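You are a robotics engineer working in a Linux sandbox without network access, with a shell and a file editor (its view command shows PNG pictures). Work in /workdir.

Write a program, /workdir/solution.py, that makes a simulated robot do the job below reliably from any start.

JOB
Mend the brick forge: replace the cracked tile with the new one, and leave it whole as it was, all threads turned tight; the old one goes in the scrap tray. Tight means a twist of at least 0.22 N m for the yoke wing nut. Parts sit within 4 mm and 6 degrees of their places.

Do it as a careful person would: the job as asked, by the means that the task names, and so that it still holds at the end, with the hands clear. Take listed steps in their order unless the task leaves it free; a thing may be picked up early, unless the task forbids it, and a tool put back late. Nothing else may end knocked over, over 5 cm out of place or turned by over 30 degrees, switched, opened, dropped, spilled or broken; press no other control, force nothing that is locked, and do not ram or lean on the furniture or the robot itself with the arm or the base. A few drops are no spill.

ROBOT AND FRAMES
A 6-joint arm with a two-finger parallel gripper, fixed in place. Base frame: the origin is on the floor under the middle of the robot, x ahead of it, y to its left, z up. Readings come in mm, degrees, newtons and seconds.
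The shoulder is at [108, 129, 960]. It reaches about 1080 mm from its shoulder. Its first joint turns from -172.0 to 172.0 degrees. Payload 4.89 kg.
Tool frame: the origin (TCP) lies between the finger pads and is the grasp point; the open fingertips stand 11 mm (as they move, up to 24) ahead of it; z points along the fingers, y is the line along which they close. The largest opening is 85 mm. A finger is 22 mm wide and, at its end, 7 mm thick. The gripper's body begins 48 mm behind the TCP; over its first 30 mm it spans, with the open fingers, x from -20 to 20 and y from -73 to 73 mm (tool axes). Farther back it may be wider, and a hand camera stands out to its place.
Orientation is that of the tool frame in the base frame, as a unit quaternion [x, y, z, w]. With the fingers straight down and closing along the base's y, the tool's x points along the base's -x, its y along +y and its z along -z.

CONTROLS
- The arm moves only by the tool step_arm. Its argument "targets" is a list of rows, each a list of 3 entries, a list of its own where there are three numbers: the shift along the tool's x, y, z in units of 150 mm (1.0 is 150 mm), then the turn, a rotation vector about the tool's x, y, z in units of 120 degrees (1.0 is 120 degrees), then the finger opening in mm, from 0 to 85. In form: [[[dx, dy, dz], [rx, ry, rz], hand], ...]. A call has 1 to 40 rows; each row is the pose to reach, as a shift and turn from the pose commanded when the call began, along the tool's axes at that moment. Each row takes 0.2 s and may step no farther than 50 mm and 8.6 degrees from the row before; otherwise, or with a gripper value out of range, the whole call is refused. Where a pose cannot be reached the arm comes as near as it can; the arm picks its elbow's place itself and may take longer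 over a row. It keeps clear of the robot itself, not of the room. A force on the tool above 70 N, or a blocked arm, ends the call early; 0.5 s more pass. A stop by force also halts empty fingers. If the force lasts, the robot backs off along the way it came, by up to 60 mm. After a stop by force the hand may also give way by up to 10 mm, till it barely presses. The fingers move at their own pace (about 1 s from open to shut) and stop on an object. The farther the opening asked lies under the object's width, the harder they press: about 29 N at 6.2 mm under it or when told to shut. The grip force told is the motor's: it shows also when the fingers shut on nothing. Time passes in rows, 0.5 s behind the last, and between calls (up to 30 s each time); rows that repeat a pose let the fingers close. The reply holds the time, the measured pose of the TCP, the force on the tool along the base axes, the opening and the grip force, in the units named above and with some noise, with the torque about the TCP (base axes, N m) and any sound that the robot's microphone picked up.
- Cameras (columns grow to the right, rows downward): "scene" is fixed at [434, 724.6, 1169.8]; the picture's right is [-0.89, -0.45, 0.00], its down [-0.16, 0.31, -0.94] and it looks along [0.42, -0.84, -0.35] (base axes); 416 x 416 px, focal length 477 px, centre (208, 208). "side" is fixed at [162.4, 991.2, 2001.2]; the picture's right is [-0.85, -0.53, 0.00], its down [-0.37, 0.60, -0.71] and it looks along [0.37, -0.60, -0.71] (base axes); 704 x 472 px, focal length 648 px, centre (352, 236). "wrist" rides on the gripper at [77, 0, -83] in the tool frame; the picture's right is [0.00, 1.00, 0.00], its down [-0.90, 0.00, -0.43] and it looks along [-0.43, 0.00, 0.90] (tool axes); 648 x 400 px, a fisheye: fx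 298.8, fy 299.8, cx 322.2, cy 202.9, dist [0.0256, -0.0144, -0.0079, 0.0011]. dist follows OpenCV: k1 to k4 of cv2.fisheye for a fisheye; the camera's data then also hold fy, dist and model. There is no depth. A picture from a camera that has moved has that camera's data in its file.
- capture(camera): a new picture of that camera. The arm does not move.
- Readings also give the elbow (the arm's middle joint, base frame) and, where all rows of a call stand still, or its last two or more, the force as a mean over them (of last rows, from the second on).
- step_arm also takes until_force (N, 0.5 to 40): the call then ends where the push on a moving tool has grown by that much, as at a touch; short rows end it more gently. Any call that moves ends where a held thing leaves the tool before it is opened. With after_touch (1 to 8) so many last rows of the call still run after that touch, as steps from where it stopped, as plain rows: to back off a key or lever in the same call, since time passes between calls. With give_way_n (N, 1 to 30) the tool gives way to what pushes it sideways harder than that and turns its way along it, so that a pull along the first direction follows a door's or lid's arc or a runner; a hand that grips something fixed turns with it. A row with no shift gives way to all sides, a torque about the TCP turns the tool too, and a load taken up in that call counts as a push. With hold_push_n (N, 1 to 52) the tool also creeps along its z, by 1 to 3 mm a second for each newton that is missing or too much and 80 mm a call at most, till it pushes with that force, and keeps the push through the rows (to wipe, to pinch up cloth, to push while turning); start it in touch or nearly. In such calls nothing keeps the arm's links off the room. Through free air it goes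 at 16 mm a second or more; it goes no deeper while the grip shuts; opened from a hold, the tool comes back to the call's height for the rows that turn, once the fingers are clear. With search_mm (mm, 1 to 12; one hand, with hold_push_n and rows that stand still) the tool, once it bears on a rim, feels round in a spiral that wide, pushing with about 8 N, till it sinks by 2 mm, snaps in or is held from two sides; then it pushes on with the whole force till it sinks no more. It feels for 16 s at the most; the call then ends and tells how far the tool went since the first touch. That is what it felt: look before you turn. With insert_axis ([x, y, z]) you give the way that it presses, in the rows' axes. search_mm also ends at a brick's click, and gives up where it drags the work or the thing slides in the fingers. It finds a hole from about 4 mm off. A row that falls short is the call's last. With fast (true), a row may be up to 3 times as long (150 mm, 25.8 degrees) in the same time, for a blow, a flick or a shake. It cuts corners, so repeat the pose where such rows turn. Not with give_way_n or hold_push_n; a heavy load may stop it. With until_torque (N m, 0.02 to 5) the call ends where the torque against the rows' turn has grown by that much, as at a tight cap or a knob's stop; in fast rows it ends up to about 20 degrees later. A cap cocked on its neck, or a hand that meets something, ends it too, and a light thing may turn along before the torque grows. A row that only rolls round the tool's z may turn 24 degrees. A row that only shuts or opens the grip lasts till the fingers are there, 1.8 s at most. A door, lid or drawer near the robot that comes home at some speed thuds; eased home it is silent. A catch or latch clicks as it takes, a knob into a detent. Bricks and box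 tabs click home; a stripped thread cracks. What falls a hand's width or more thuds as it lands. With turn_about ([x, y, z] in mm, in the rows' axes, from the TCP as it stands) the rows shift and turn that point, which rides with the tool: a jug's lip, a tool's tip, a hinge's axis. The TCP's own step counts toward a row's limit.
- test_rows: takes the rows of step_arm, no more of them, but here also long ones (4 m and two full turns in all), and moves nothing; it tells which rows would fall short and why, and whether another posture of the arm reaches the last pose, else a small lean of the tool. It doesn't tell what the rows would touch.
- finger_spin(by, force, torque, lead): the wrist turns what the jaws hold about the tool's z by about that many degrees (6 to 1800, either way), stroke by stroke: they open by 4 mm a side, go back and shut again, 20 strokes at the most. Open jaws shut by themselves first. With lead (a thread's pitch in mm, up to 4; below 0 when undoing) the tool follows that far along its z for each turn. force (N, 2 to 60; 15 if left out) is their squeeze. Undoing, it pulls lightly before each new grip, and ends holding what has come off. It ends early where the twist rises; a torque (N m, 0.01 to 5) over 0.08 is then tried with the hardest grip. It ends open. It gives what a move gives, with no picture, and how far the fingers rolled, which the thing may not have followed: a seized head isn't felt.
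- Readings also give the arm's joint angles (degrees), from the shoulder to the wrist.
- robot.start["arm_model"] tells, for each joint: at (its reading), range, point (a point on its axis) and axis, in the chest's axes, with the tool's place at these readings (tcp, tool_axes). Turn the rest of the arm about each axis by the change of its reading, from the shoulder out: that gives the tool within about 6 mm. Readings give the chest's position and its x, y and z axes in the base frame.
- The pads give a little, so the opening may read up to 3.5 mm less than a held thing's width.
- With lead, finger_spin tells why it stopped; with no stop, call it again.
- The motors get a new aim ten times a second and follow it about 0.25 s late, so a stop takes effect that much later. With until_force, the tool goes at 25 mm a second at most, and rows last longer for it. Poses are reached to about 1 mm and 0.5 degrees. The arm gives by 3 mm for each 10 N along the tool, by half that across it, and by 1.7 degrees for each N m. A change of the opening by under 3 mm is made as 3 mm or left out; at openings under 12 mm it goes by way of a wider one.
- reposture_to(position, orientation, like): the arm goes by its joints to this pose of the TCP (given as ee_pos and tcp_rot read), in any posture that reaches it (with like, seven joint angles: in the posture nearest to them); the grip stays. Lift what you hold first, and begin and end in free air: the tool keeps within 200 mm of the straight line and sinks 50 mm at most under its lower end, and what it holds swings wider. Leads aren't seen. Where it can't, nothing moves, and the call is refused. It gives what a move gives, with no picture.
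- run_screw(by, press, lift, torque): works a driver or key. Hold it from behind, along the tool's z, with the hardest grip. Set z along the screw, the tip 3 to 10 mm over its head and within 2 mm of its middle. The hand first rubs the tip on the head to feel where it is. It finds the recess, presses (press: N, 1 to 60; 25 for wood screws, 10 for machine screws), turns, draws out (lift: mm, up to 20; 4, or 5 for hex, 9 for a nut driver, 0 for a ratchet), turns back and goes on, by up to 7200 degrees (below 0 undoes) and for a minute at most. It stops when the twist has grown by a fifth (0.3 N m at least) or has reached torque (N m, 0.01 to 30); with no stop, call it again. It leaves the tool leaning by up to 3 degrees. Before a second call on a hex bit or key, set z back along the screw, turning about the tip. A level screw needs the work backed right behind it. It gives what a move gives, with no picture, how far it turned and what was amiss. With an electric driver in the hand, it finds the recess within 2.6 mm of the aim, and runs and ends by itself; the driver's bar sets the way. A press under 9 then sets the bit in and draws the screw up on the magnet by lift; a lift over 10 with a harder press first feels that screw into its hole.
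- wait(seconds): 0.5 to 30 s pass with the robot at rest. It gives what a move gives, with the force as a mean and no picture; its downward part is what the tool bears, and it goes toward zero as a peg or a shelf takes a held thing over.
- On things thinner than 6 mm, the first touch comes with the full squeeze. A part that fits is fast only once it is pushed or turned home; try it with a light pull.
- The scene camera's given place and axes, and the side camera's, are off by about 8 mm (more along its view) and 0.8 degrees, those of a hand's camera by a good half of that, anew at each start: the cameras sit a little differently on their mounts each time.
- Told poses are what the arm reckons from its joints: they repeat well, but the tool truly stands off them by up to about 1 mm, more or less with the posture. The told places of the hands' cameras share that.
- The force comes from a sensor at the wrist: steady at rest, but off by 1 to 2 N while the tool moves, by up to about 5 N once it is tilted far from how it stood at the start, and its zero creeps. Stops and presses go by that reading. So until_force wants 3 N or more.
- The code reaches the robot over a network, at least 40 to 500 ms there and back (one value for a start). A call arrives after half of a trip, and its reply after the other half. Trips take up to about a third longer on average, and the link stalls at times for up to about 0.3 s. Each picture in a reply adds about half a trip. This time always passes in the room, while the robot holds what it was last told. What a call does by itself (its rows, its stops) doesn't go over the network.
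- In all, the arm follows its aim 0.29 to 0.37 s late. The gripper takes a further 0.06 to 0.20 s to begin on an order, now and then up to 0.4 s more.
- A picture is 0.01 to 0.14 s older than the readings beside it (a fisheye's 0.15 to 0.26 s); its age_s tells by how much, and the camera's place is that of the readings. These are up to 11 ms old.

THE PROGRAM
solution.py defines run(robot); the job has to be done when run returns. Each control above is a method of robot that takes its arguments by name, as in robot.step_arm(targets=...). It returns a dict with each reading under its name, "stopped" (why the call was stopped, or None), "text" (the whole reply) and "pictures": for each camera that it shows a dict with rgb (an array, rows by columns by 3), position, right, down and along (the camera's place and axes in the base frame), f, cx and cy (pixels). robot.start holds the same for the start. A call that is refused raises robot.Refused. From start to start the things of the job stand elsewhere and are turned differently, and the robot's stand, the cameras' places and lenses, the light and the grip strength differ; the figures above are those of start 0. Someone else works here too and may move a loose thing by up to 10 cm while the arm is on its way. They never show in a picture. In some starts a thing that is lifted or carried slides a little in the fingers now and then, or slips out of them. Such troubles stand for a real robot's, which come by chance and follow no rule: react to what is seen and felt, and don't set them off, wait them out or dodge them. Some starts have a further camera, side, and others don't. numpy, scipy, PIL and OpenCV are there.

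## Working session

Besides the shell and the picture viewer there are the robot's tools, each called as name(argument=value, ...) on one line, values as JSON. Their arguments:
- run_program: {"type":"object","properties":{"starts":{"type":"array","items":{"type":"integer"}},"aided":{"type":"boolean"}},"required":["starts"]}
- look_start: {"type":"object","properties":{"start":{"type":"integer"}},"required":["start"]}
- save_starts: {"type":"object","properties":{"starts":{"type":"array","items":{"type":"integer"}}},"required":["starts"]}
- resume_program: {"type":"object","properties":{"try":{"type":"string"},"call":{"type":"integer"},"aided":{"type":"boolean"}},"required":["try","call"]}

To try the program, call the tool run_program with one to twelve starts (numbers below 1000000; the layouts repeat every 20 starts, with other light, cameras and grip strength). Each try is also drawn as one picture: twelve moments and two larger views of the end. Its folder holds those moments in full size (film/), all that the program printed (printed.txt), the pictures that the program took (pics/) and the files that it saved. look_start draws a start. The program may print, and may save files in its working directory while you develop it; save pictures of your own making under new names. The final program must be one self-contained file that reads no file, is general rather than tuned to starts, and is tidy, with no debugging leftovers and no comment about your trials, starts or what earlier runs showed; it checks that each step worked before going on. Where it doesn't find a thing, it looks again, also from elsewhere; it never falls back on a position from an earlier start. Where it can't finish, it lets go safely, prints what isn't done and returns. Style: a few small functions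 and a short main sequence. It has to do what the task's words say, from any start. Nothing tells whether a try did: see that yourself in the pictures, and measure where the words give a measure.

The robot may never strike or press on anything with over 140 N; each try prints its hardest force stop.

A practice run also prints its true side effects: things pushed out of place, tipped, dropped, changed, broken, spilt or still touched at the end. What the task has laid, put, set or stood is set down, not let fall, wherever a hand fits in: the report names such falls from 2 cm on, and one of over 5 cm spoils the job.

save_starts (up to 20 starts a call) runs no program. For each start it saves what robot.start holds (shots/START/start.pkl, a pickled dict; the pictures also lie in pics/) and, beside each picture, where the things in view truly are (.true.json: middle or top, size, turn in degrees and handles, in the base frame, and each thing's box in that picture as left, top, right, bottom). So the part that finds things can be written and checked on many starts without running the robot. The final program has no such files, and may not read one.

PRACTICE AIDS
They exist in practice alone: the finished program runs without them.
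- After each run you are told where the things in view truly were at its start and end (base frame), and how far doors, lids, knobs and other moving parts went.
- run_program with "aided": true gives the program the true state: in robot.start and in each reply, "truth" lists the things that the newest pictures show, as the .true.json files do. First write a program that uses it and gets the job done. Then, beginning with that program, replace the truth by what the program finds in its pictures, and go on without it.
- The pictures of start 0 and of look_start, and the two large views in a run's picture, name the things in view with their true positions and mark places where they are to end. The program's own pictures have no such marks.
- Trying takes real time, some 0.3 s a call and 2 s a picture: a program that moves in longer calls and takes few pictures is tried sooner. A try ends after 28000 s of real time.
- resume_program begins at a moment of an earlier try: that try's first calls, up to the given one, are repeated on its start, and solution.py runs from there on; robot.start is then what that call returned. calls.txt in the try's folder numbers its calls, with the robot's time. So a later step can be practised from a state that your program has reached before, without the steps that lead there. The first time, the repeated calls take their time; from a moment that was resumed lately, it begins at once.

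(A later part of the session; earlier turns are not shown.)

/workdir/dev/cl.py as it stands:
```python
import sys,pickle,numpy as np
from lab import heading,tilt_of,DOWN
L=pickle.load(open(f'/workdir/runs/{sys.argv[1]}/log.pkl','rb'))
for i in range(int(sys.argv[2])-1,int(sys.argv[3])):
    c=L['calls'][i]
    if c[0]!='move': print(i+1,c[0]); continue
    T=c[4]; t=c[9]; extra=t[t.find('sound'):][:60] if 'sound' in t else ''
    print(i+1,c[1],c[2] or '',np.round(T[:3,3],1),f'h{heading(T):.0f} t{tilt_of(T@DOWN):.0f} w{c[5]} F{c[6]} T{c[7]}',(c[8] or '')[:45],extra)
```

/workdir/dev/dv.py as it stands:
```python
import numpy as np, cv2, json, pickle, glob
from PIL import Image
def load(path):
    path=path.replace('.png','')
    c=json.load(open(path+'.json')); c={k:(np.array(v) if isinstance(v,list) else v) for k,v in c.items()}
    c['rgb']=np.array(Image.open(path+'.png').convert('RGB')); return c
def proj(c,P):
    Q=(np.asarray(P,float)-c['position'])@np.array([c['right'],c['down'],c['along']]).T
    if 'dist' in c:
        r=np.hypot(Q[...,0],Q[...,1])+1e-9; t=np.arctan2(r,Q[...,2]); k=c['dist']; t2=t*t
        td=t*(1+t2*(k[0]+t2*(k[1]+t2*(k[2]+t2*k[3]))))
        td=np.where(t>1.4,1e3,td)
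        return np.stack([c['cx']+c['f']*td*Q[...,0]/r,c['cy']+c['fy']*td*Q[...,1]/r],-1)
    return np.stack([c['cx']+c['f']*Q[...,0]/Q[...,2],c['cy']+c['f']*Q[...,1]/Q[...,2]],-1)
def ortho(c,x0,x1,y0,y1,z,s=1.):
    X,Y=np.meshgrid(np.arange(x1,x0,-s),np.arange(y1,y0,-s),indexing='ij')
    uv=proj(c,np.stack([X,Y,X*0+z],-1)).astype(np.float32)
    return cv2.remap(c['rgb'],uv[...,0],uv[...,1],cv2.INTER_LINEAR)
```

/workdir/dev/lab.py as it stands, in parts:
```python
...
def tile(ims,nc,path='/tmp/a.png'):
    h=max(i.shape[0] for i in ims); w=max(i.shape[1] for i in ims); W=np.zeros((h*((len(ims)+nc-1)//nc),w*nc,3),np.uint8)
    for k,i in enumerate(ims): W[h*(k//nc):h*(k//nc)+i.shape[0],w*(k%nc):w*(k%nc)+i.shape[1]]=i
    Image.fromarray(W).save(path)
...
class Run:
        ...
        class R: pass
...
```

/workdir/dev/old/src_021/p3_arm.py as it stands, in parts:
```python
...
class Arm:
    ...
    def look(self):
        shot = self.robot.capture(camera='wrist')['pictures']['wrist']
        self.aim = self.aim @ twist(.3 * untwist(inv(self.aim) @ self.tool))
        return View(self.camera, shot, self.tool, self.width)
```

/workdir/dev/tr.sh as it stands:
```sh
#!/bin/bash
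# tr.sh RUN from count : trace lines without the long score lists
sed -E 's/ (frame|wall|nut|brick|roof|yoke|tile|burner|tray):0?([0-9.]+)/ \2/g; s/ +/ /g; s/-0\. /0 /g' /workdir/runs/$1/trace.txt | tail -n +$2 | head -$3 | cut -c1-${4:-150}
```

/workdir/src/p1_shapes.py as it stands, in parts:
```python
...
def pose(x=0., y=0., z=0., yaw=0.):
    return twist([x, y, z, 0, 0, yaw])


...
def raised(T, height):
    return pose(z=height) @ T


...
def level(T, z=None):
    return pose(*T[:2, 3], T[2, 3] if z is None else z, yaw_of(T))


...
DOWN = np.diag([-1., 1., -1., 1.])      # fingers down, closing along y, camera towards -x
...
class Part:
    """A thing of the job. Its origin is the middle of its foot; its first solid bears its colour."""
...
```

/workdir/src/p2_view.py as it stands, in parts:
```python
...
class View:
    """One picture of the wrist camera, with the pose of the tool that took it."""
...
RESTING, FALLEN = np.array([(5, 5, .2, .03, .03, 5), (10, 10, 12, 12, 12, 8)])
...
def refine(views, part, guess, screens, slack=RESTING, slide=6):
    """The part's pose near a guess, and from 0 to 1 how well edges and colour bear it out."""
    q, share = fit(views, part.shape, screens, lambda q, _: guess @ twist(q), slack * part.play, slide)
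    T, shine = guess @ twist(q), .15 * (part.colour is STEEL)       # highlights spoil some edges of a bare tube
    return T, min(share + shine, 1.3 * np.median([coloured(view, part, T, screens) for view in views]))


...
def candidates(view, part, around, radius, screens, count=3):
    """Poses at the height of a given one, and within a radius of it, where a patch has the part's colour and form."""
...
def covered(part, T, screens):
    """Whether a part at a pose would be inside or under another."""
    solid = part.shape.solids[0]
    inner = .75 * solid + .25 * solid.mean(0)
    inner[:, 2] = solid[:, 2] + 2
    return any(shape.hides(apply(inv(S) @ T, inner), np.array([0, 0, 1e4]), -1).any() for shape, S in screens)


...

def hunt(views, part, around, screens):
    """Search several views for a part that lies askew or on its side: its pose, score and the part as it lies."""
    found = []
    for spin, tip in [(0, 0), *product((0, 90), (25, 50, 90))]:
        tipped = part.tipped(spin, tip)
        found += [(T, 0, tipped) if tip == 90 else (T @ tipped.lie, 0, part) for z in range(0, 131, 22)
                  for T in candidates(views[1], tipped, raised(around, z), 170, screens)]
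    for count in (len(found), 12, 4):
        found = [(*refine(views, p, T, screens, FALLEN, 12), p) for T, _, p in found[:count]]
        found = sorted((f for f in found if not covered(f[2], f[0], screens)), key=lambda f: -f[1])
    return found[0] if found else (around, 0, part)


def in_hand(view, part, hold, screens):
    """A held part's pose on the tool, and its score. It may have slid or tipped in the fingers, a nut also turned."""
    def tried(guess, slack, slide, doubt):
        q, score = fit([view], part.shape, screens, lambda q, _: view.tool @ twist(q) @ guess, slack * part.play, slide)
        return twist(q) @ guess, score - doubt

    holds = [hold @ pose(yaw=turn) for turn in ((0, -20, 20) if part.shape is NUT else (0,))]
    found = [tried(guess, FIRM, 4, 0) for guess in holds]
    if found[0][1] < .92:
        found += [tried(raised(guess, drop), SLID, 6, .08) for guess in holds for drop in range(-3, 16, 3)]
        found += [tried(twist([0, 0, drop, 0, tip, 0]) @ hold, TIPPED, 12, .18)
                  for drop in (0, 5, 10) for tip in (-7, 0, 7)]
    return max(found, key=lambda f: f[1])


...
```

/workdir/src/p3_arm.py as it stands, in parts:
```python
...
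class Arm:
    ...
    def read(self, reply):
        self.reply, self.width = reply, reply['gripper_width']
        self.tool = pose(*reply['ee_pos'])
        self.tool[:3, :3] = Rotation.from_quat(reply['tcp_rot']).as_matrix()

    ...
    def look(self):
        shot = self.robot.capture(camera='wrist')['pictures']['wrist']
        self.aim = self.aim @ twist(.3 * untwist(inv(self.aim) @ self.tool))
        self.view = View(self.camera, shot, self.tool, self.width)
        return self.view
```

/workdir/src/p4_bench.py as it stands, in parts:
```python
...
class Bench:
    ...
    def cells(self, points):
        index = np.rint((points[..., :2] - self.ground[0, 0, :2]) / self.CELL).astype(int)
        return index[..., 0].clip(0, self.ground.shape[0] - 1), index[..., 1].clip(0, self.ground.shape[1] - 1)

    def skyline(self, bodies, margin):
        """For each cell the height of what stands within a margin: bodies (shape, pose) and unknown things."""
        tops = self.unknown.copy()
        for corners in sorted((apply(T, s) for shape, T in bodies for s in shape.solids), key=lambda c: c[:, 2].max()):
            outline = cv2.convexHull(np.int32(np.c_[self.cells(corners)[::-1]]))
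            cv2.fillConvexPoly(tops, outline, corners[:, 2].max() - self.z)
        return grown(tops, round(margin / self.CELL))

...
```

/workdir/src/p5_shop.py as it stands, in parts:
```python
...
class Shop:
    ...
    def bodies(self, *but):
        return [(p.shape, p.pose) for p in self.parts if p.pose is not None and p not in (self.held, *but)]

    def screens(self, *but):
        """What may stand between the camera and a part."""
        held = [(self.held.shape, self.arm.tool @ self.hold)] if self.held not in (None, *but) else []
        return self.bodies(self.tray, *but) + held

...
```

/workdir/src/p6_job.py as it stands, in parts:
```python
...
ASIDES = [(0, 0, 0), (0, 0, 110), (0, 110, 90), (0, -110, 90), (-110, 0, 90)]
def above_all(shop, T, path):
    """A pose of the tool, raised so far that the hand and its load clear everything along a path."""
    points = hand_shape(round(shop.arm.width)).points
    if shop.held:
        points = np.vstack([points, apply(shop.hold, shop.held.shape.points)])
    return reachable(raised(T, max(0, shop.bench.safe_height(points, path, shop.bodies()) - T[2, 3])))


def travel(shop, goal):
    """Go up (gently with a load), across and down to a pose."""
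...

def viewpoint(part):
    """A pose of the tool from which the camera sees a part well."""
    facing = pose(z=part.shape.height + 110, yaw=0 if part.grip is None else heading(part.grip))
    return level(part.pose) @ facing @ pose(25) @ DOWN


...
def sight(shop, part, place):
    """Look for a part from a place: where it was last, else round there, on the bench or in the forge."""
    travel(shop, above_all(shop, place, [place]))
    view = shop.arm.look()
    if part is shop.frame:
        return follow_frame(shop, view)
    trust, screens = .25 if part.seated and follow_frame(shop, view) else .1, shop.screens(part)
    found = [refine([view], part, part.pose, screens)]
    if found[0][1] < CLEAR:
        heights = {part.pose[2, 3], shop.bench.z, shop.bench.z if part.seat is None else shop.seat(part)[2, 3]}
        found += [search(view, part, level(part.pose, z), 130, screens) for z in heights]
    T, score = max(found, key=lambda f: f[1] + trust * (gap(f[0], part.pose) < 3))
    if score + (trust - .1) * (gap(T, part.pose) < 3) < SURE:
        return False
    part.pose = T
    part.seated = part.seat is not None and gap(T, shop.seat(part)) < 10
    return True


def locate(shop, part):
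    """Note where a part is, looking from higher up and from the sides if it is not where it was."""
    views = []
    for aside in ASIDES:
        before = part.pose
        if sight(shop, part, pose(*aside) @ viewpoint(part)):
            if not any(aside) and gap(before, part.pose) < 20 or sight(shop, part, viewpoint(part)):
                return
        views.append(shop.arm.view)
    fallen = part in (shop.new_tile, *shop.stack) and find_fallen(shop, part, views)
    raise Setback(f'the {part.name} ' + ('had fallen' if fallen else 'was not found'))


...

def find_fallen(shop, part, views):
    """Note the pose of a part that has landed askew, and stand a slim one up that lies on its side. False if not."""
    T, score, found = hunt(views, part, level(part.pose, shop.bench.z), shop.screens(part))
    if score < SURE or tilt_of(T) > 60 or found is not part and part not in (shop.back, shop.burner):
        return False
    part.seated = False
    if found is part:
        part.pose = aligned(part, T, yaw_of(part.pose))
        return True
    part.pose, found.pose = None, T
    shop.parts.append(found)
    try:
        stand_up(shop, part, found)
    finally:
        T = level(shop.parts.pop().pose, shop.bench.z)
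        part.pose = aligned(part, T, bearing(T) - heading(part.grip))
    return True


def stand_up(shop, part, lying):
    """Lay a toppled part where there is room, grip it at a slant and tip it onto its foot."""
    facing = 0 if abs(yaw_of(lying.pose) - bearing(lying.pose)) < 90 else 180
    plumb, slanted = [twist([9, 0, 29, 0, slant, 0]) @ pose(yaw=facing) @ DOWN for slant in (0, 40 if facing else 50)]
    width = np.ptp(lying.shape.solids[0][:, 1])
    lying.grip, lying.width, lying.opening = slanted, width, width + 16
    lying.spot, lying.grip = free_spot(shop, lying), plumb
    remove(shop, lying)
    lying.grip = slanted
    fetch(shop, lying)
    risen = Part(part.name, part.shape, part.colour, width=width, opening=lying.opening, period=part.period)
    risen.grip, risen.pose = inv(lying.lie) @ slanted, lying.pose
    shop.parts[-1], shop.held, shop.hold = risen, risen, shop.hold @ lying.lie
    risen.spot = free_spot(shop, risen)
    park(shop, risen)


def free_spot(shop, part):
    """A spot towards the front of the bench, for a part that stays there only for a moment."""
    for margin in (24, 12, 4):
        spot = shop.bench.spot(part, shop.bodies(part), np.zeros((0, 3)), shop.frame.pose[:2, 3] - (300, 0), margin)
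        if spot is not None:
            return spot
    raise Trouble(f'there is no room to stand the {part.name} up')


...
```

run_program(starts=[1,4,9,18], aided=true)

```text
start 1: the program ran to its end; ended at 275 s after 91 calls; force stops 0; side effects: none; picture: runs/023_start1/film.png
truly, at the start (base frame, mm): brick forge frame middle [858.0, 47.0, 818.0], turned -90.0 degrees; new tile middle [893.0, 220.0, 750.0], turned -67.0 degrees; stepped wall brick middle [875.0, 8.0, 806.0], turned -90.0 degrees; stepped wall brick middle [876.0, 86.0, 806.0], turned 90.0 degrees; roof brick middle [876.0, 47.0, 876.0], turned -90.0 degrees; clamp yoke middle [876.0, 47.0, 879.0], turned -90.0 degrees; gas burner tube middle [875.0, 47.0, 935.0], turned -90.0 degrees; yoke wing nut middle [876.0, 127.0, 886.0], turned -90.0 degrees; yoke wing nut middle [875.0, -33.0, 886.0], turned -90.0 degrees; cracked tile middle [876.0, 47.0, 776.0], turned -90.0 degrees; scrap tray top [860.0, -185.0, 744.0], turned -90.0 degrees
truly, at the end (base frame, mm): brick forge frame middle [858.0, 47.0, 818.0], turned -90.0 degrees; new tile middle [893.0, 220.0, 750.0], turned -67.0 degrees; stepped wall brick middle [875.0, 8.0, 806.0], turned -90.0 degrees; stepped wall brick middle [876.0, 86.0, 806.0], turned 90.0 degrees; roof brick middle [876.0, 47.0, 876.0], turned -90.0 degrees; clamp yoke middle [876.0, 47.0, 879.0], turned -90.0 degrees; gas burner tube middle [827.0, -102.0, 758.0], turned -89.0 degrees; yoke wing nut middle [876.0, 127.0, 886.0], turned -90.0 degrees; yoke wing nut middle [875.0, -33.0, 886.0], turned -90.0 degrees; cracked tile middle [876.0, 47.0, 776.0], turned -90.0 degrees; scrap tray top [860.0, -185.0, 744.0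], turned -90.0 degrees
Trying again: injected.
Trying again: the fingers met something on their way to the burner.
Trying again: the arm was stopped on its way.
Trying again: the arm was stopped on its way.
Trying again: the burner was not found.
Trying again: the burner was not found.
Stopped: could not remove the burner. Not done: remove the burner, remove the right wing nut, remove the left wing nut, remove the yoke, remove the roof, remove the back brick, remove the right wall, remove the left wall, remove the cracked tile, install the new tile, install the left wall, install the right wall, install the back brick, install

start 4: the program ran to its end; ended at 415 s after 153 calls; force stops 0; side effects: none; picture: runs/023_start4/film.png
truly, at the start (base frame, mm): brick forge frame middle [798.0, 31.0, 818.0], turned -90.0 degrees; new tile middle [876.0, 285.0, 750.0], turned -22.0 degrees; stepped wall brick middle [815.0, -8.0, 806.0], turned -90.0 degrees; stepped wall brick middle [815.0, 70.0, 806.0], turned 90.0 degrees; roof brick middle [815.0, 31.0, 876.0], turned -90.0 degrees; clamp yoke middle [815.0, 31.0, 879.0], turned -90.0 degrees; gas burner tube middle [815.0, 31.0, 935.0], turned -90.0 degrees; yoke wing nut middle [816.0, 111.0, 886.0], turned -90.0 degrees; yoke wing nut middle [815.0, -49.0, 886.0], turned -90.0 degrees; cracked tile middle [815.0, 31.0, 776.0], turned -90.0 degrees; scrap tray top [760.0, -185.0, 744.0], turned -90.0 degrees; coarse slip stone middle [615.0, 505.0, 746.0], turned 0.0 degrees; brass wire brush middle [674.0, 415.0, 746.0], turned -180.0 degrees
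truly, at the end (base frame, mm): brick forge frame middle [798.0, 31.0, 818.0], turned -90.0 degrees; new tile middle [876.0, 285.0, 750.0], turned -22.0 degrees; stepped wall brick middle [815.0, -8.0, 806.0], turned -90.0 degrees; stepped wall brick middle [815.0, 70.0, 806.0], turned 90.0 degrees; roof brick middle [815.0, 31.0, 876.0], turned -90.0 degrees; clamp yoke middle [815.0, 31.0, 879.0], turned -90.0 degrees; gas burner tube middle [877.0, -182.0, 759.0], turned 8.0 degrees; yoke wing nut middle [816.0, 111.0, 886.0], turned -90.0 degrees; yoke wing nut middle [815.0, -49.0, 886.0], turned -90.0 degrees; cracked tile middle [815.0, 31.0, 776.0], turned -90.0 degrees; scrap tray top [759.0, -185.0, 744.0], turned -90.0 degrees; scrap tray middle [759.0, -185.0, 755.0], turned -90.0 degrees
Trying again: injected.
Trying again: the fingers met something on their way to the burner.
Trying again: the fingers met something on their way to the burner.
Trying again: the fingers met something on their way to the burner.
Trying again: the fingers met something on their way to the burner.
Trying again: the fingers met something on their way to the burner.
Stopped: could not remove the burner. Not done: remove the burner, remove the right wing nut, remove the left wing nut, remove the yoke, remove the roof, remove the back brick, remove the right wall, remove the left wall, remove the cracked tile, install the new tile, install the left wall, install the right wall, install the back brick, install

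start 9: the program ran to its end; ended at 115 s after 50 calls; force stops 0; side effects: none; picture: runs/023_start9/film.png
truly, at the start (base frame, mm): brick forge frame middle [799.0, 133.0, 818.0], turned -90.0 degrees; new tile middle [820.0, 392.0, 750.0], turned -173.0 degrees; stepped wall brick middle [817.0, 94.0, 806.0], turned -90.0 degrees; stepped wall brick middle [817.0, 172.0, 806.0], turned 90.0 degrees; roof brick middle [817.0, 133.0, 876.0], turned -90.0 degrees; clamp yoke middle [817.0, 133.0, 879.0], turned -90.0 degrees; gas burner tube middle [817.0, 133.0, 935.0], turned -90.0 degrees; yoke wing nut middle [817.0, 213.0, 886.0], turned -90.0 degrees; yoke wing nut middle [817.0, 53.0, 886.0], turned -90.0 degrees; cracked tile middle [817.0, 133.0, 776.0], turned -90.0 degrees; scrap tray top [760.0, -85.0, 744.0], turned -90.0 degrees; scrap tray middle [760.0, -85.0, 755.0], turned -90.0 degrees
truly, at the end (base frame, mm): brick forge frame middle [799.0, 133.0, 818.0], turned -90.0 degrees; new tile middle [820.0, 392.0, 750.0], turned -173.0 degrees; stepped wall brick middle [817.0, 94.0, 806.0], turned -90.0 degrees; stepped wall brick middle [817.0, 172.0, 806.0], turned 90.0 degrees; roof brick middle [817.0, 133.0, 876.0], turned -90.0 degrees; clamp yoke middle [817.0, 133.0, 879.0], turned -90.0 degrees; gas burner tube middle [881.0, 277.0, 821.0], turned -89.0 degrees; yoke wing nut middle [817.0, 213.0, 886.0], turned -90.0 degrees; yoke wing nut middle [817.0, 53.0, 886.0], turned -90.0 degrees; cracked tile middle [817.0, 133.0, 776.0], turned -90.0 degrees; scrap tray top [760.0, -85.0, 744.0], turned -90.0 degrees; scrap tray middle [760.0, -85.0, 755.0], turned -90.0 degrees
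Trying again: injected.
Stopped: test stop. Not done: remove the burner, remove the right wing nut, remove the left wing nut, remove the yoke, remove the roof, remove the back brick, remove the right wall, remove the left wall, remove the cracked tile, install the new tile, install the left wall, install the right wall, install the back brick, install

start 18: the program ran to its end; ended at 443 s after 162 calls; force stops 0; side effects: kiln burner on the floor; picture: runs/023_start18/film.png
truly, at the start (base frame, mm): brick forge frame middle [852.0, 41.0, 818.0], turned -87.0 degrees; new tile middle [855.0, 259.0, 750.0], turned -57.0 degrees; stepped wall brick middle [871.0, 3.0, 806.0], turned -87.0 degrees; stepped wall brick middle [867.0, 81.0, 806.0], turned 93.0 degrees; roof brick middle [869.0, 42.0, 876.0], turned -87.0 degrees; clamp yoke middle [869.0, 42.0, 879.0], turned -87.0 degrees; gas burner tube middle [869.0, 42.0, 935.0], turned -87.0 degrees; yoke wing nut middle [865.0, 122.0, 886.0], turned -87.0 degrees; yoke wing nut middle [874.0, -38.0, 886.0], turned -87.0 degrees; cracked tile middle [869.0, 42.0, 776.0], turned -87.0 degrees; scrap tray top [810.0, -185.0, 744.0], turned -90.0 degrees
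truly, at the end (base frame, mm): brick forge frame middle [852.0, 41.0, 818.0], turned -87.0 degrees; new tile middle [855.0, 259.0, 750.0], turned -57.0 degrees; stepped wall brick middle [871.0, 3.0, 806.0], turned -87.0 degrees; stepped wall brick middle [867.0, 81.0, 806.0], turned 93.0 degrees; roof brick middle [869.0, 42.0, 876.0], turned -87.0 degrees; clamp yoke middle [869.0, 42.0, 879.0], turned -87.0 degrees; gas burner tube middle [502.0, 25.0, 18.0], turned -92.0 degrees; yoke wing nut middle [865.0, 122.0, 886.0], turned -87.0 degrees; yoke wing nut middle [874.0, -38.0, 886.0], turned -87.0 degrees; cracked tile middle [869.0, 42.0, 776.0], turned -87.0 degrees; scrap tray top [810.0, -185.0, 744.0], turned -90.0 degrees
Trying again: injected.
Trying again: the burner was not found.
Trying again: the burner was not found.
Trying again: the burner was not found.
Trying again: the burner was not found.
Trying again: the burner was not found.
Stopped: could not remove the burner. Not done: remove the burner, remove the right wing nut, remove the left wing nut, remove the yoke, remove the roof, remove the back brick, remove the right wall, remove the left wall, remove the cracked tile, install the new tile, install the left wall, install the right wall, install the back brick, install
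```

```bash
cd /workdir/dev; for s in 1 4 18; do echo == $s; ./tr.sh 023_start$s 4 17 200 | sed -E 's/( \.[0-9]+){6,}/ .../'; done; cat > t43.py <<'EOF'
from lab import *
ims=[]
for a in sys.argv[1:]:
    r,ps=a.split(':'); R=Run(r)
    for p in map(int,ps.split(',')):
        im=np.array(Image.open(R.fs[p-1 if p>0 else p]).convert('RGB'))[:340,100:550].copy(); cv2.putText(im,f'{r} p{p}',(4,14),0,.5,(255,255,0),1); ims.append(im)
tile(ims,3)
EOF
python3 t43.py 023_start1:9,10,-1 023_start4:9,10,-1
```

```text
== 1
[73s c26 p8] INJECT topple burner 180.0
[73s c26 p8] >> Trying again: injected.
[78s c30 p9] see burner NO .02 moved[0. 0. 0. 0.]
[83s c33 p10] see burner NO .02 moved[0. 0. 0. 0.]
[87s c36 p11] see burner NO .01 moved[0. 0. 0. 0.]
[92s c39 p12] see burner NO .02 moved[0. 0. 0. 0.]
[97s c42 p13] see burner NO .02 moved[0. 0. 0. 0.]
[97s c42 p13] HUNT [1033.4 -20.2 729.5] 95 1 0.7 False 42.0
[133s c45 p14] see burner ... moved[-9.7 -2.3 11. -0.9]
[140s c49 p15] see burner ... moved[ 0.4 1.3 0 -0.9]
[150s c51 p15] >> Trying again: the fingers met something on their way to the burner.
[155s c54 p15] !! None | time: 154.9 ee_pos: [1038.8, -22.1, 1010.1] tcp_rot: [0.598, 0.776, 0.119, 0.159] contact_force: [-0.2, 0.0, -0.4] ft_torque: [-0.01, -0.05, 0.0] gripper_width: 36.0 grip_forc
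[155s c54 p15] >> Trying again: the arm was stopped on its way.
[159s c57 p15] !! None | time: 159.4 ee_pos: [1042.1, -24.2, 1033.3] tcp_rot: [0.486, 0.846, 0.107, 0.193] contact_force: [-0.1, -0.1, -0.2] ft_torque: [0.0, -0.02, 0.02] gripper_width: 36.0 grip_forc
[159s c57 p15] >> Trying again: the arm was stopped on its way.
[166s c61 p16] see burner NO .02 moved[ 0. 0 0. 0.]
[170s c64 p17] see burner NO .00 moved[ 0. 0 0. 0.]
== 4
[67s c26 p8] INJECT topple burner 285.0
[67s c26 p8] >> Trying again: injected.
[72s c30 p9] see burner NO .02 moved[0. 0. 0. 0.]
[76s c33 p10] see burner NO .02 moved[0. 0. 0. 0.]
[80s c36 p11] see burner NO .02 moved[0. 0. 0. 0.]
[85s c39 p12] see burner NO .02 moved[0. 0. 0. 0.]
[90s c42 p13] see burner NO .03 moved[0. 0. 0. 0.]
[90s c42 p13] HUNT [ 877.5 -182.7 735.7] -86 1 0.91 False 42.0
[125s c45 p14] see burner .94 moved[ 0.1 -0.2 0.1 -0.1]
[130s c49 p15] see burner ... moved[-1.2 0.3 4.1 0 ]
[135s c51 p15] >> Trying again: the fingers met something on their way to the burner.
[142s c55 p16] see burner NO .02 moved[ 0. 0. 0. -0.]
[146s c58 p17] see burner NO .02 moved[ 0. 0. 0. -0.]
[150s c61 p18] see burner NO .07 .01 moved[ 0. 0. 0. -0.]
[155s c64 p19] see burner NO .02 moved[ 0. 0. 0. -0.]
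[159s c67 p20] see burner NO .02 .01 moved[ 0. 0. 0. -0.]
[159s c67 p20] HUNT [ 877.2 -181. 738.6] -86 1 0.83 False 42.0
== 18
[71s c26 p8] INJECT topple burner 90.0
[71s c26 p8] >> Trying again: injected.
[76s c30 p9] see burner NO .02 moved[0. 0. 0. 0.]
[80s c33 p10] see burner NO .02 moved[0. 0. 0. 0.]
[84s c36 p11] see burner NO .02 moved[0. 0. 0. 0.]
[90s c39 p12] see burner NO .02 moved[0. 0. 0. 0.]
[94s c42 p13] see burner NO .00 moved[0. 0. 0. 0.]
[94s c42 p13] HUNT [669.2 -63.1 735.5] 74 2 0.88 False 42.0
[130s c45 p14] see burner ... moved[ 1.1 0.9 -0.1 0.3]
[136s c49 p15] see burner ... moved[-0.3 -0.2 -0.1 -0.1]
[148s c55 p16] hover burner [57. 63. 58. 58. 53. 31. 30. 22. 44. 62. 39. 34. 57. 50. 40. 35. 30.] hold[-1. -0.3 -0.3 0 0.3 -0.1]
[158s c58 p16] lower -2.2 off[ 0.5 0.1 -2.3 0.1] F[-0.2 0.5 -1.9]
[164s c63 p17] see burner .69 .67 .67 .38 moved[ 0.8 -0.5 0 0.5]
[168s c66 p18] see burner ... moved[ 0.2 0.1 -0.1 0.1]
[174s c70 p19] see burner ... moved[-0.8 0.1 0.1 0.1]
[192s c76 p20] hover burner [58. 35. 56. 63. 57. 18. 24. 20. 37. 73. 19. 19. 63. 75. 16. 25. 30.] hold[ 1.1 -0.3 -0.1 0.2 0.9 0. ]
[201s c79 p20] lower 0.9 off[ 0.4 -0.3 1. 0.1] F[ 0.3 0.7 -3.9]
```

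View /tmp/a.png

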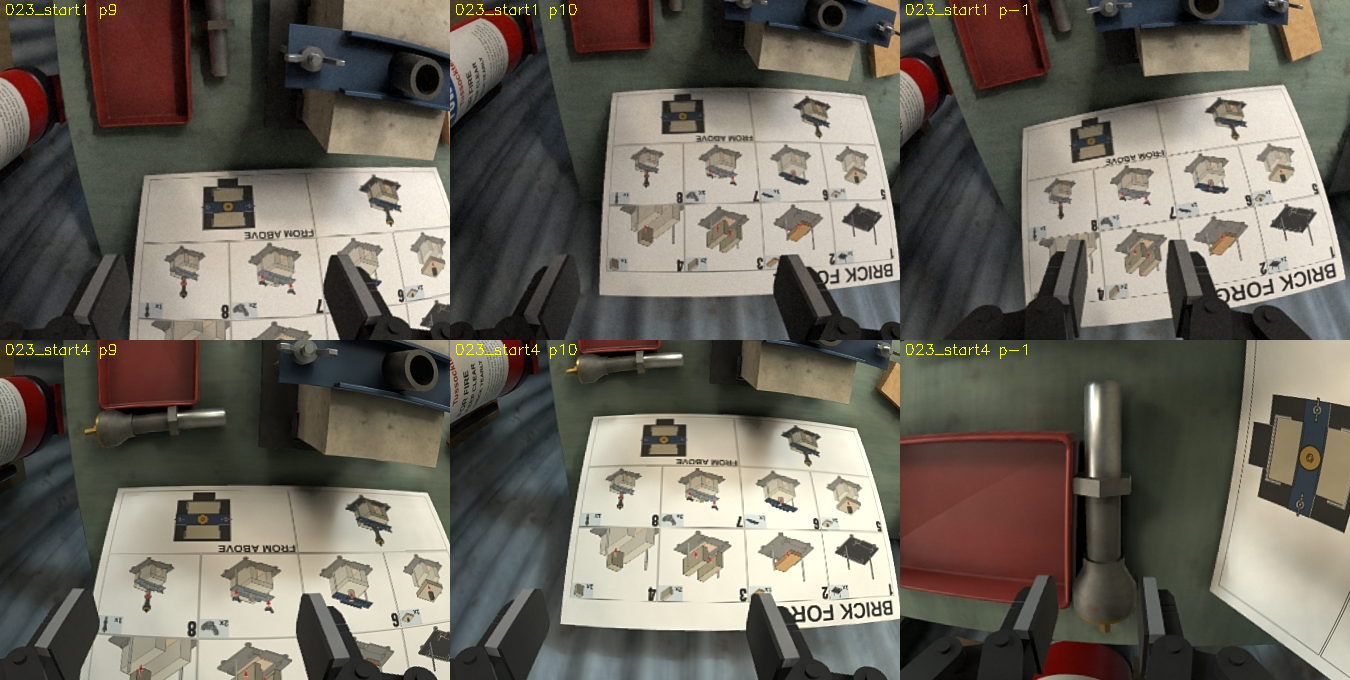

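```bash
cd /workdir/dev; ./tr.sh 023_start18 21 6 200 | sed -E 's/( \.[0-9]+){6,}/ .../'; python3 cl.py 023_start18 70 84 | cut -c1-170; python3 t43.py 023_start18:16,17,19,20,21,22
```

```text
[205s c82 p20] !! None | time: 205.3 ee_pos: [653.4, 42.4, 953.3] tcp_rot: [0.0, 0.91, 0.001, -0.415] contact_force: [0.6, 0.7, -1.6] ft_torque: [-0.05, 0.2, 0.14] gripper_width: 35.6 grip_force: 0.1 
[208s c84 p21] see burner NO .00 moved[ 0. 0. 0. -0.]
[212s c87 p22] see burner NO .01 moved[ 0. 0. 0. -0.]
[216s c90 p23] see burner NO .01 moved[ 0. 0. 0. -0.]
[221s c93 p24] see burner NO .02 moved[ 0. 0. 0. -0.]
[226s c96 p25] see burner NO .02 moved[ 0. 0. 0. -0.]
70 look
71 16 {'until_force': 8} [645.1  51.7 768.1] h-89 t40 w36.4 F[-0.9, -0.8, 0.0] T[0.11, -0.07, 0.15]  
72 2  [645.1  51.6 768.8] h-89 t40 w20.4 F[-0.4, -2.2, 2.1] T[0.09, -0.08, 0.15]  
73 3 {'until_force': 18} [645.3  51.7 776. ] h-89 t40 w20.4 F[-0.9, -1.0, -3.6] T[0.05, -0.07, 0.15]  
74 6  [644.9  52.1 858.6] h-90 t40 w20.4 F[-0.4, -0.9, -3.6] T[0.01, -0.03, 0.09]  
75 27  [653.2  42.5 919.2] h-0 t50 w20.4 F[0.4, 1.2, -4.7] T[-0.09, 0.16, 0.17]  
76 look
77 2  [654.2  42.3 919. ] h0 t49 w20.4 F[-0.1, 0.6, -4.9] T[-0.02, 0.15, 0.12]  
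78 25 {'until_force': 6} [653.4  42.2 829.5] h0 t49 w20.4 F[0.6, 0.9, -3.7] T[-0.07, 0.07, 0.17] stopped in row 25: the force on the tool chan 
79 3  [653.4  42.2 829.9] h0 t49 w20.4 F[0.3, 0.7, -3.9] T[-0.04, 0.06, 0.15]  
80 2  [653.4  42.3 829.9] h0 t49 w35.6 F[0.3, 1.2, -1.4] T[-0.09, 0.1, 0.2]  
81 3  [653.5  42.3 865.3] h0 t49 w35.6 F[0.1, 0.9, -1.6] T[-0.07, 0.15, 0.15]  
82 3  [653.4  42.4 953.3] h0 t49 w35.6 F[0.6, 0.7, -1.6] T[-0.05, 0.2, 0.14]  
83 11  [ 670.1   42.3 1012.5] h-0 t0 w35.6 F[-0.2, 0.2, 0.1] T[-0.02, -0.01, -0.01]  
84 look
```

View /tmp/a.png

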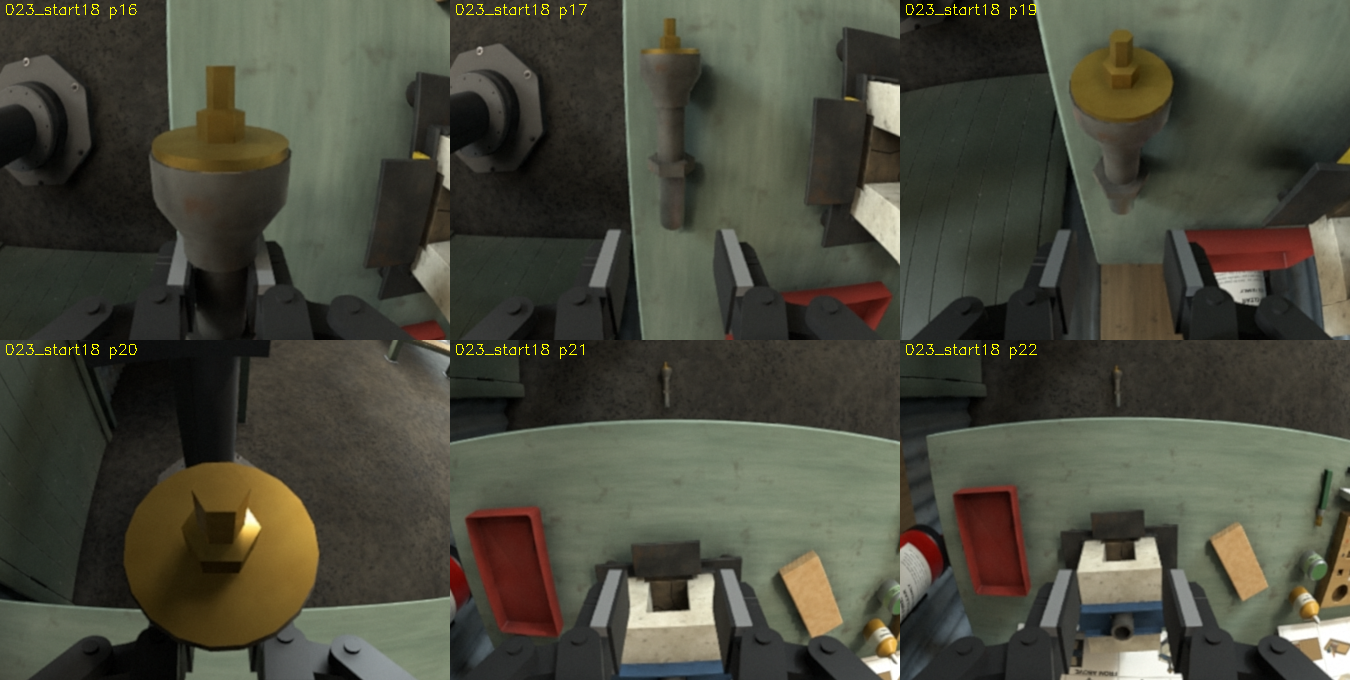

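```bash
cd /workdir && python3 - <<'EOF'
import re
def sub(f,a,b):
    s=open(f).read(); assert s.count(a)==1,(f,a,s.count(a)); open(f,'w').write(s.replace(a,b))
def cut(f,a,b,new):
    s=open(f).read(); i=s.index(a); j=s.index(b,i); open(f,'w').write(s[:i]+new+s[j:])
P1,P2,P5,P6=['src/'+n for n in ('p1_shapes.py','p2_view.py','p5_shop.py','p6_job.py')]
sub('src/p3_arm.py',"""        self.view = View(self.camera, shot, self.tool, self.width)
        return self.view
""","""        return View(self.camera, shot, self.tool, self.width)
""")
sub(P6,"    views = []\n    for aside in ASIDES:","    for aside in ASIDES:")
sub(P6,"        views.append(shop.arm.view)\n","")
sub(P6,"find_fallen(shop, part, views)\n    raise","find_fallen(shop, part)\n    raise")
sub(P6,"def find_fallen(shop, part, views):","def find_fallen(shop, part):")
sub(P6,"""    T, score, found = hunt(views, part, level(part.pose, shop.bench.z), shop.screens(part))
""","""    around = pose(*part.pose[:2, 3], shop.bench.z)
    views = [look_from(shop, pose(x, y, 250) @ around @ DOWN) for x, y in [(-90, 0), (-70, 130), (-190, 0), (-70, -130)]]
    T, score, found = hunt(views, part, around, shop.screens(part), shop.bench)
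""")
sub(P6,"""    travel(shop, above_all(shop, place, [place]))
    view = shop.arm.look()
    if part is shop.frame:""","""    view = look_from(shop, place)
    if part is shop.frame:""")
sub(P6,"def viewpoint(part):",'''def look_from(shop, place):
    travel(shop, above_all(shop, place, [place]))
    return shop.arm.look()


def viewpoint(part):''')
cut(P2,"def hunt(","def in_hand",'''def hunt(views, part, around, screens, bench):
    """Search several views for a part that lies askew or on its side: its pose, score and the part as it lies."""
    found = []
    for spin, tip in [(0, 0), *product((0, 90), (25, 50, 90))]:
        tipped = part.tipped(spin, tip)
        found += [(T, 0, tipped) if tip == 90 else (T @ tipped.lie, 0, part) for z in range(0, 131, 22)
                  for T in candidates(views[0], tipped, raised(around, z), 170, screens) if bench.bears(T)]
    for count in (len(found), 12, 4):
        found = [(*refine(views, p, T, screens, FALLEN, 12), p) for T, _, p in found[:count]]
        found = sorted((f for f in found if bench.bears(f[0]) and not covered(f[2], f[0], screens)), key=lambda f: -f[1])
    return found[0] if found else (around, 0, part)


''')
sub('src/p4_bench.py',"    def skyline(self",'''    def bears(self, T):
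        """Whether a pose lies on or above a part of the bench that is free of strange things."""
        return self.clear[self.cells(T[:3, 3])] and T[2, 3] > self.z - 8

    def skyline(self''')
sub(P6,"""    risen = Part(part.name, part.shape, part.colour, width=width, opening=lying.opening, period=part.period)
""","""    risen = Part(part.name, part.shape, part.colour, width=width, opening=70, period=part.period)
""")
sub(P6,"""    for margin in (24, 12, 4):
        spot = shop.bench.spot(part, shop.bodies(part), np.zeros((0, 3)), shop.frame.pose[:2, 3] - (300, 0), margin)""","""    for margin in (40, 24, 12, 4):
        spot = shop.bench.spot(part, shop.bodies(part), np.zeros((0, 3)), shop.frame.pose[:2, 3] - (100, 0), margin)""")
EOF
./build.sh; cat dev/inject2.py >> solution.py; echo "TOPPLE, LAST = ('burner','back brick'), 'back brick'" >> solution.py; awk 'length>120' src/*.py
```

```text
1294 solution.py
        found = sorted((f for f in found if bench.bears(f[0]) and not covered(f[2], f[0], screens)), key=lambda f: -f[1])
    views = [look_from(shop, pose(x, y, 250) @ around @ DOWN) for x, y in [(-90, 0), (-70, 130), (-190, 0), (-70, -130)]]
```

run_program(starts=[18,9,1,15], aided=true)

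```text
start 18: the program ran to its end; ended at 743 s after 338 calls; force stops 0; side effects: none; picture: runs/024_start18/film.png
truly, at the start (base frame, mm): brick forge frame middle [852.0, 41.0, 818.0], turned -87.0 degrees; new tile middle [855.0, 259.0, 750.0], turned -57.0 degrees; stepped wall brick middle [871.0, 3.0, 806.0], turned -87.0 degrees; stepped wall brick middle [867.0, 81.0, 806.0], turned 93.0 degrees; roof brick middle [869.0, 42.0, 876.0], turned -87.0 degrees; clamp yoke middle [869.0, 42.0, 879.0], turned -87.0 degrees; gas burner tube middle [869.0, 42.0, 935.0], turned -87.0 degrees; yoke wing nut middle [865.0, 122.0, 886.0], turned -87.0 degrees; yoke wing nut middle [874.0, -38.0, 886.0], turned -87.0 degrees; cracked tile middle [869.0, 42.0, 776.0], turned -87.0 degrees; scrap tray top [810.0, -185.0, 744.0], turned -90.0 degrees
truly, at the end (base frame, mm): brick forge frame middle [851.0, 41.0, 818.0], turned -87.0 degrees; new tile middle [855.0, 259.0, 750.0], turned -57.0 degrees; stepped wall brick middle [871.0, 3.0, 806.0], turned -87.0 degrees; stepped wall brick middle [867.0, 81.0, 806.0], turned 93.0 degrees; back brick middle [821.0, 354.0, 769.0], turned 45.0 degrees; roof brick middle [686.0, 178.0, 770.0], turned 180.0 degrees; clamp yoke middle [654.0, -141.0, 749.0], turned -90.0 degrees; gas burner tube middle [733.0, 363.0, 821.0], turned -84.0 degrees; yoke wing nut middle [942.0, -101.0, 751.0], turned 0.0 degrees; yoke wing nut middle [901.0, 203.0, 751.0], turned 15.0 degrees; cracked tile middle [869.0, 42.0, 776.0], turned -87.0 degrees; scrap tray top [810.0, -185.0, 744.0], turned -90.0 degrees
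Trying again: injected.
Trying again: the burner had fallen.
Trying again: injected.
Stopped: test stop. Not done: remove the back brick, remove the right wall, remove the left wall, remove the cracked tile, install the new tile, install the left wall, install the right wall, install the back brick, install the roof, install the yoke, install the left wing nut, install the right wing nut, clamp the yoke, install

start 9: the program ran to its end; ended at 529 s after 225 calls; force stops 0; side effects: none; picture: runs/024_start9/film.png
truly, at the start (base frame, mm): brick forge frame middle [799.0, 133.0, 818.0], turned -90.0 degrees; new tile middle [820.0, 392.0, 750.0], turned -173.0 degrees; stepped wall brick middle [817.0, 94.0, 806.0], turned -90.0 degrees; stepped wall brick middle [817.0, 172.0, 806.0], turned 90.0 degrees; roof brick middle [817.0, 133.0, 876.0], turned -90.0 degrees; clamp yoke middle [817.0, 133.0, 879.0], turned -90.0 degrees; gas burner tube middle [817.0, 133.0, 935.0], turned -90.0 degrees; yoke wing nut middle [817.0, 213.0, 886.0], turned -90.0 degrees; yoke wing nut middle [817.0, 53.0, 886.0], turned -90.0 degrees; cracked tile middle [817.0, 133.0, 776.0], turned -90.0 degrees; scrap tray top [760.0, -85.0, 744.0], turned -90.0 degrees; scrap tray middle [760.0, -85.0, 755.0], turned -90.0 degrees
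truly, at the end (base frame, mm): brick forge frame middle [799.0, 133.0, 818.0], turned -90.0 degrees; new tile middle [819.0, 392.0, 750.0], turned -173.0 degrees; stepped wall brick middle [817.0, 94.0, 806.0], turned -90.0 degrees; stepped wall brick middle [817.0, 172.0, 806.0], turned 90.0 degrees; roof brick middle [817.0, 133.0, 876.0], turned -90.0 degrees; clamp yoke middle [817.0, 133.0, 879.0], turned -90.0 degrees; gas burner tube middle [966.0, 354.0, 758.0], turned 145.0 degrees; yoke wing nut middle [817.0, 213.0, 886.0], turned -90.0 degrees; yoke wing nut middle [817.0, 53.0, 886.0], turned -90.0 degrees; cracked tile middle [817.0, 133.0, 776.0], turned -90.0 degrees; scrap tray top [760.0, -85.0, 744.0], turned -90.0 degrees; scrap tray middle [760.0, -85.0, 755.0], turned -90.0 degrees
Trying again: injected.
Trying again: the burner is not in the fingers.
Trying again: the burner is not in the fingers.
Trying again: the burner is not in the fingers.
Trying again: the fingers met something on their way to the burner.
Trying again: the burner is not in the fingers.
Stopped: could not remove the burner. Not done: remove the burner, remove the right wing nut, remove the left wing nut, remove the yoke, remove the roof, remove the back brick, remove the right wall, remove the left wall, remove the cracked tile, install the new tile, install the left wall, install the right wall, install the back brick, install

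start 1: the program ran to its end; ended at 775 s after 336 calls; force stops 0; side effects: none; picture: runs/024_start1/film.png
truly, at the start (base frame, mm): brick forge frame middle [858.0, 47.0, 818.0], turned -90.0 degrees; new tile middle [893.0, 220.0, 750.0], turned -67.0 degrees; stepped wall brick middle [875.0, 8.0, 806.0], turned -90.0 degrees; stepped wall brick middle [876.0, 86.0, 806.0], turned 90.0 degrees; roof brick middle [876.0, 47.0, 876.0], turned -90.0 degrees; clamp yoke middle [876.0, 47.0, 879.0], turned -90.0 degrees; gas burner tube middle [875.0, 47.0, 935.0], turned -90.0 degrees; yoke wing nut middle [876.0, 127.0, 886.0], turned -90.0 degrees; yoke wing nut middle [875.0, -33.0, 886.0], turned -90.0 degrees; cracked tile middle [876.0, 47.0, 776.0], turned -90.0 degrees; scrap tray top [860.0, -185.0, 744.0], turned -90.0 degrees
truly, at the end (base frame, mm): brick forge frame middle [858.0, 47.0, 818.0], turned -90.0 degrees; new tile middle [893.0, 220.0, 750.0], turned -67.0 degrees; stepped wall brick middle [875.0, 8.0, 806.0], turned -90.0 degrees; stepped wall brick middle [875.0, 86.0, 806.0], turned 90.0 degrees; back brick middle [770.0, 191.0, 769.0], turned 15.0 degrees; roof brick middle [829.0, 327.0, 770.0], turned -75.0 degrees; clamp yoke middle [700.0, 239.0, 749.0], turned -90.0 degrees; gas burner tube middle [693.0, 384.0, 821.0], turned 14.0 degrees; yoke wing nut middle [715.0, -153.0, 751.0], turned -75.0 degrees; yoke wing nut middle [690.0, -201.0, 751.0], turned 0.0 degrees; cracked tile middle [875.0, 47.0, 776.0], turned -90.0 degrees; scrap tray top [860.0, -185.0, 744.0], turned -90.0 degrees
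Trying again: injected.
Trying again: the burner had fallen.
Trying again: injected.
Stopped: test stop. Not done: remove the back brick, remove the right wall, remove the left wall, remove the cracked tile, install the new tile, install the left wall, install the right wall, install the back brick, install the roof, install the yoke, install the left wing nut, install the right wing nut, clamp the yoke, install

start 15: the program ran to its end; ended at 572 s after 273 calls; force stops 0; side effects: none; picture: runs/024_start15/film.png
truly, at the start (base frame, mm): brick forge frame middle [743.0, 86.0, 818.0], turned -90.0 degrees; new tile middle [671.0, 290.0, 750.0], turned 74.0 degrees; stepped wall brick middle [760.0, 47.0, 806.0], turned -90.0 degrees; stepped wall brick middle [760.0, 125.0, 806.0], turned 90.0 degrees; roof brick middle [760.0, 86.0, 876.0], turned -90.0 degrees; clamp yoke middle [760.0, 86.0, 879.0], turned -90.0 degrees; gas burner tube middle [760.0, 86.0, 935.0], turned -90.0 degrees; yoke wing nut middle [761.0, 166.0, 886.0], turned -90.0 degrees; yoke wing nut middle [760.0, 6.0, 886.0], turned -90.0 degrees; cracked tile middle [760.0, 86.0, 776.0], turned -90.0 degrees; scrap tray top [760.0, -135.0, 744.0], turned -90.0 degrees; scrap tray middle [760.0, -135.0, 755.0], turned -90.0 degrees; fire extinguisher middle [849.0, -425.0, 859.0], turned 180.0 degrees
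truly, at the end (base frame, mm): brick forge frame middle [743.0, 86.0, 818.0], turned -90.0 degrees; new tile middle [671.0, 290.0, 750.0], turned 74.0 degrees; stepped wall brick middle [760.0, 47.0, 806.0], turned -90.0 degrees; stepped wall brick middle [760.0, 125.0, 806.0], turned 90.0 degrees; back brick middle [671.0, 390.0, 769.0], turned 0.0 degrees; roof brick middle [864.0, 286.0, 770.0], turned 180.0 degrees; clamp yoke middle [953.0, -90.0, 749.0], turned -60.0 degrees; gas burner tube middle [912.0, -178.0, 821.0], turned -90.0 degrees; yoke wing nut middle [760.0, 342.0, 751.0], turned -76.0 degrees; yoke wing nut middle [601.0, 382.0, 751.0], turned -12.0 degrees; cracked tile middle [760.0, 86.0, 776.0], turned -90.0 degrees; scrap tray top [760.0, -135.0, 744.0], turned -90.0 degrees; scrap tray middle [760.0, -135.0, 755.0], turned -90.0 degrees
Trying again: injected.
Trying again: injected.
Trying again: the arm was stopped on its way.
Trying again: the arm was stopped on its way.
Stopped: test stop. Not done: remove the back brick, remove the right wall, remove the left wall, remove the cracked tile, install the new tile, install the left wall, install the right wall, install the back brick, install the roof, install the yoke, install the left wing nut, install the right wing nut, clamp the yoke, install
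```

```bash
cd /workdir/dev; ./tr.sh 024_start9 4 40 170 | sed -E 's/( \.[0-9]+){6,}/ .../' | grep -v " NO " | head -12; python3 cl.py 024_start9 58 68 | cut -c1-140;  grep -n "INJECT\|!!\|>>" ../runs/024_start15/trace.txt | cut -c1-200; python3 t43.py 024_start9:14,18,19
```

```text
[68s c26 p8] INJECT topple burner 59.99999999999999
[68s c26 p8] >> Trying again: injected.
[108s c54 p17] HUNT [963.9 357.8 736.8] 54 4 0.9 False 42.0
[141s c57 p18] see burner ... moved[-2.6 -0.4 0.2 -0.5]
[147s c61 p19] see burner .93 moved[ 0.5 -0.3 0. -0.2]
[160s c66 p19] >> Trying again: the burner is not in the fingers.
[202s c94 p28] HUNT [965.1 356.6 736.5] 53 4 0.88 False 42.0
[233s c97 p29] see burner .88 moved[-0.4 -0.3 0 0 ]
[238s c101 p30] see burner .89 moved[ 0.2 0.1 0 0.2]
[251s c106 p30] >> Trying again: the burner is not in the fingers.
[293s c134 p39] HUNT [966.3 356.3 735.9] 53 4 0.85 False 42.0
[322s c137 p40] see burner .87 moved[-0.7 0 0 0.1]
58 1  [978.8 377.5 895.3] h54 t23 w36.4 F[0.0, 0.1, 0.7] T[-0.02, 0.01, 0.0]  
59 1  [978.8 377.5 895.3] h54 t23 w36.4 F[0.1, 0.0, 0.6] T[-0.01, 0.04, 0.01]  
60 5  [968.4 362.6 890.2] h54 t18 w36.4 F[0.4, 0.6, 0.9] T[-0.06, 0.08, 0.0]  
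61 look
62 26 {'until_force': 8} [968.3 362.4 767.1] h53 t14 w36.4 F[0.6, 0.6, 3.3] T[-0.06, 0.05, -0.01]  
63 2  [967.8 362.9 767.4] h54 t14 w25.6 F[-1.8, 1.0, 3.6] T[0.04, 0.07, 0.01]  
64 3  [967.9 362.9 767.4] h54 t14 w25.6 F[-1.8, 0.8, 3.6] T[0.04, 0.03, 0.01]  
65 3 {'until_force': 6} [967.9 362.9 767.4] h54 t14 w25.6 F[-0.4, -0.1, 1.5] T[0.04, -0.01, 0.01] stopped in row 3: the force on the tool ch
66 2  [967.9 362.9 767.3] h54 t14 w35.6 F[0.0, 0.1, 0.2] T[-0.01, 0.0, -0.01]  
67 3  [968.3 363.  796.8] h53 t15 w35.6 F[0.3, -0.1, -0.1] T[0.02, 0.02, -0.02]  
68 4  [967.3 362.4 956.5] h53 t22 w35.6 F[-0.1, 0.0, 0.6] T[0.0, 0.0, -0.02]  
4:[63s c26 p8] INJECT topple burner 345.0
5:[63s c26 p8] >> Trying again: injected.
34:[525s c244 p27] !! None | time: 525.2 ee_pos: [695.2, 415.4, 818.6] tcp_rot: [-0.002, 0.949, -0.227, -0.22] contact_force: [1.7, 0.1, 2.0] ft_torque: [0.16, 0.04, -0.14] gripper_width: 28.2 grip_fo
35:[527s c245 p27] !! None | time: 527.4 ee_pos: [693.8, 413.7, 838.1] tcp_rot: [-0.002, 0.949, -0.226, -0.219] contact_force: [1.2, -0.3, 1.4] ft_torque: [0.14, 0.04, -0.17] gripper_width: 85.1 grip_
36:[527s c245 p27] INJECT topple back brick 45.0
37:[527s c245 p27] >> Trying again: injected.
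38:[529s c246 p27] !! None | time: 528.8 ee_pos: [692.8, 412.6, 857.5] tcp_rot: [-0.001, 0.951, -0.223, -0.216] contact_force: [1.3, 0.3, 2.1] ft_torque: [0.09, 0.01, -0.14] gripper_width: 85.1 grip_f
39:[530s c247 p27] !! None | time: 529.8 ee_pos: [690.7, 410.9, 876.9] tcp_rot: [-0.002, 0.951, -0.223, -0.214] contact_force: [1.4, -0.2, 2.3] ft_torque: [0.18, 0.0, -0.18] gripper_width: 85.1 grip_f
40:[530s c247 p27] >> Trying again: the arm was stopped on its way.
41:[531s c248 p27] !! None | time: 531.0 ee_pos: [688.9, 410.3, 888.4] tcp_rot: [-0.002, 0.951, -0.222, -0.213] contact_force: [1.1, 0.1, 1.9] ft_torque: [0.11, 0.0, -0.12] gripper_width: 85.1 grip_fo
42:[532s c249 p27] !! None | time: 532.1 ee_pos: [688.3, 409.6, 897.3] tcp_rot: [-0.002, 0.952, -0.22, -0.211] contact_force: [1.2, 0.2, 2.6] ft_torque: [0.15, -0.03, -0.13] gripper_width: 85.1 grip_f
43:[532s c249 p27] >> Trying again: the arm was stopped on its way.
44:[533s c250 p27] !! None | time: 533.3 ee_pos: [687.3, 408.9, 906.6] tcp_rot: [-0.002, 0.953, -0.22, -0.21] contact_force: [1.3, 0.4, 2.2] ft_torque: [0.11, 0.0, -0.13] gripper_width: 85.1 grip_forc
50:[566s c271 p31] >> Stopped: test stop. Not done: remove the back brick, remove the right wall, remove the left wall, remove the cracked tile, install the new tile, install the left wall, install th
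```

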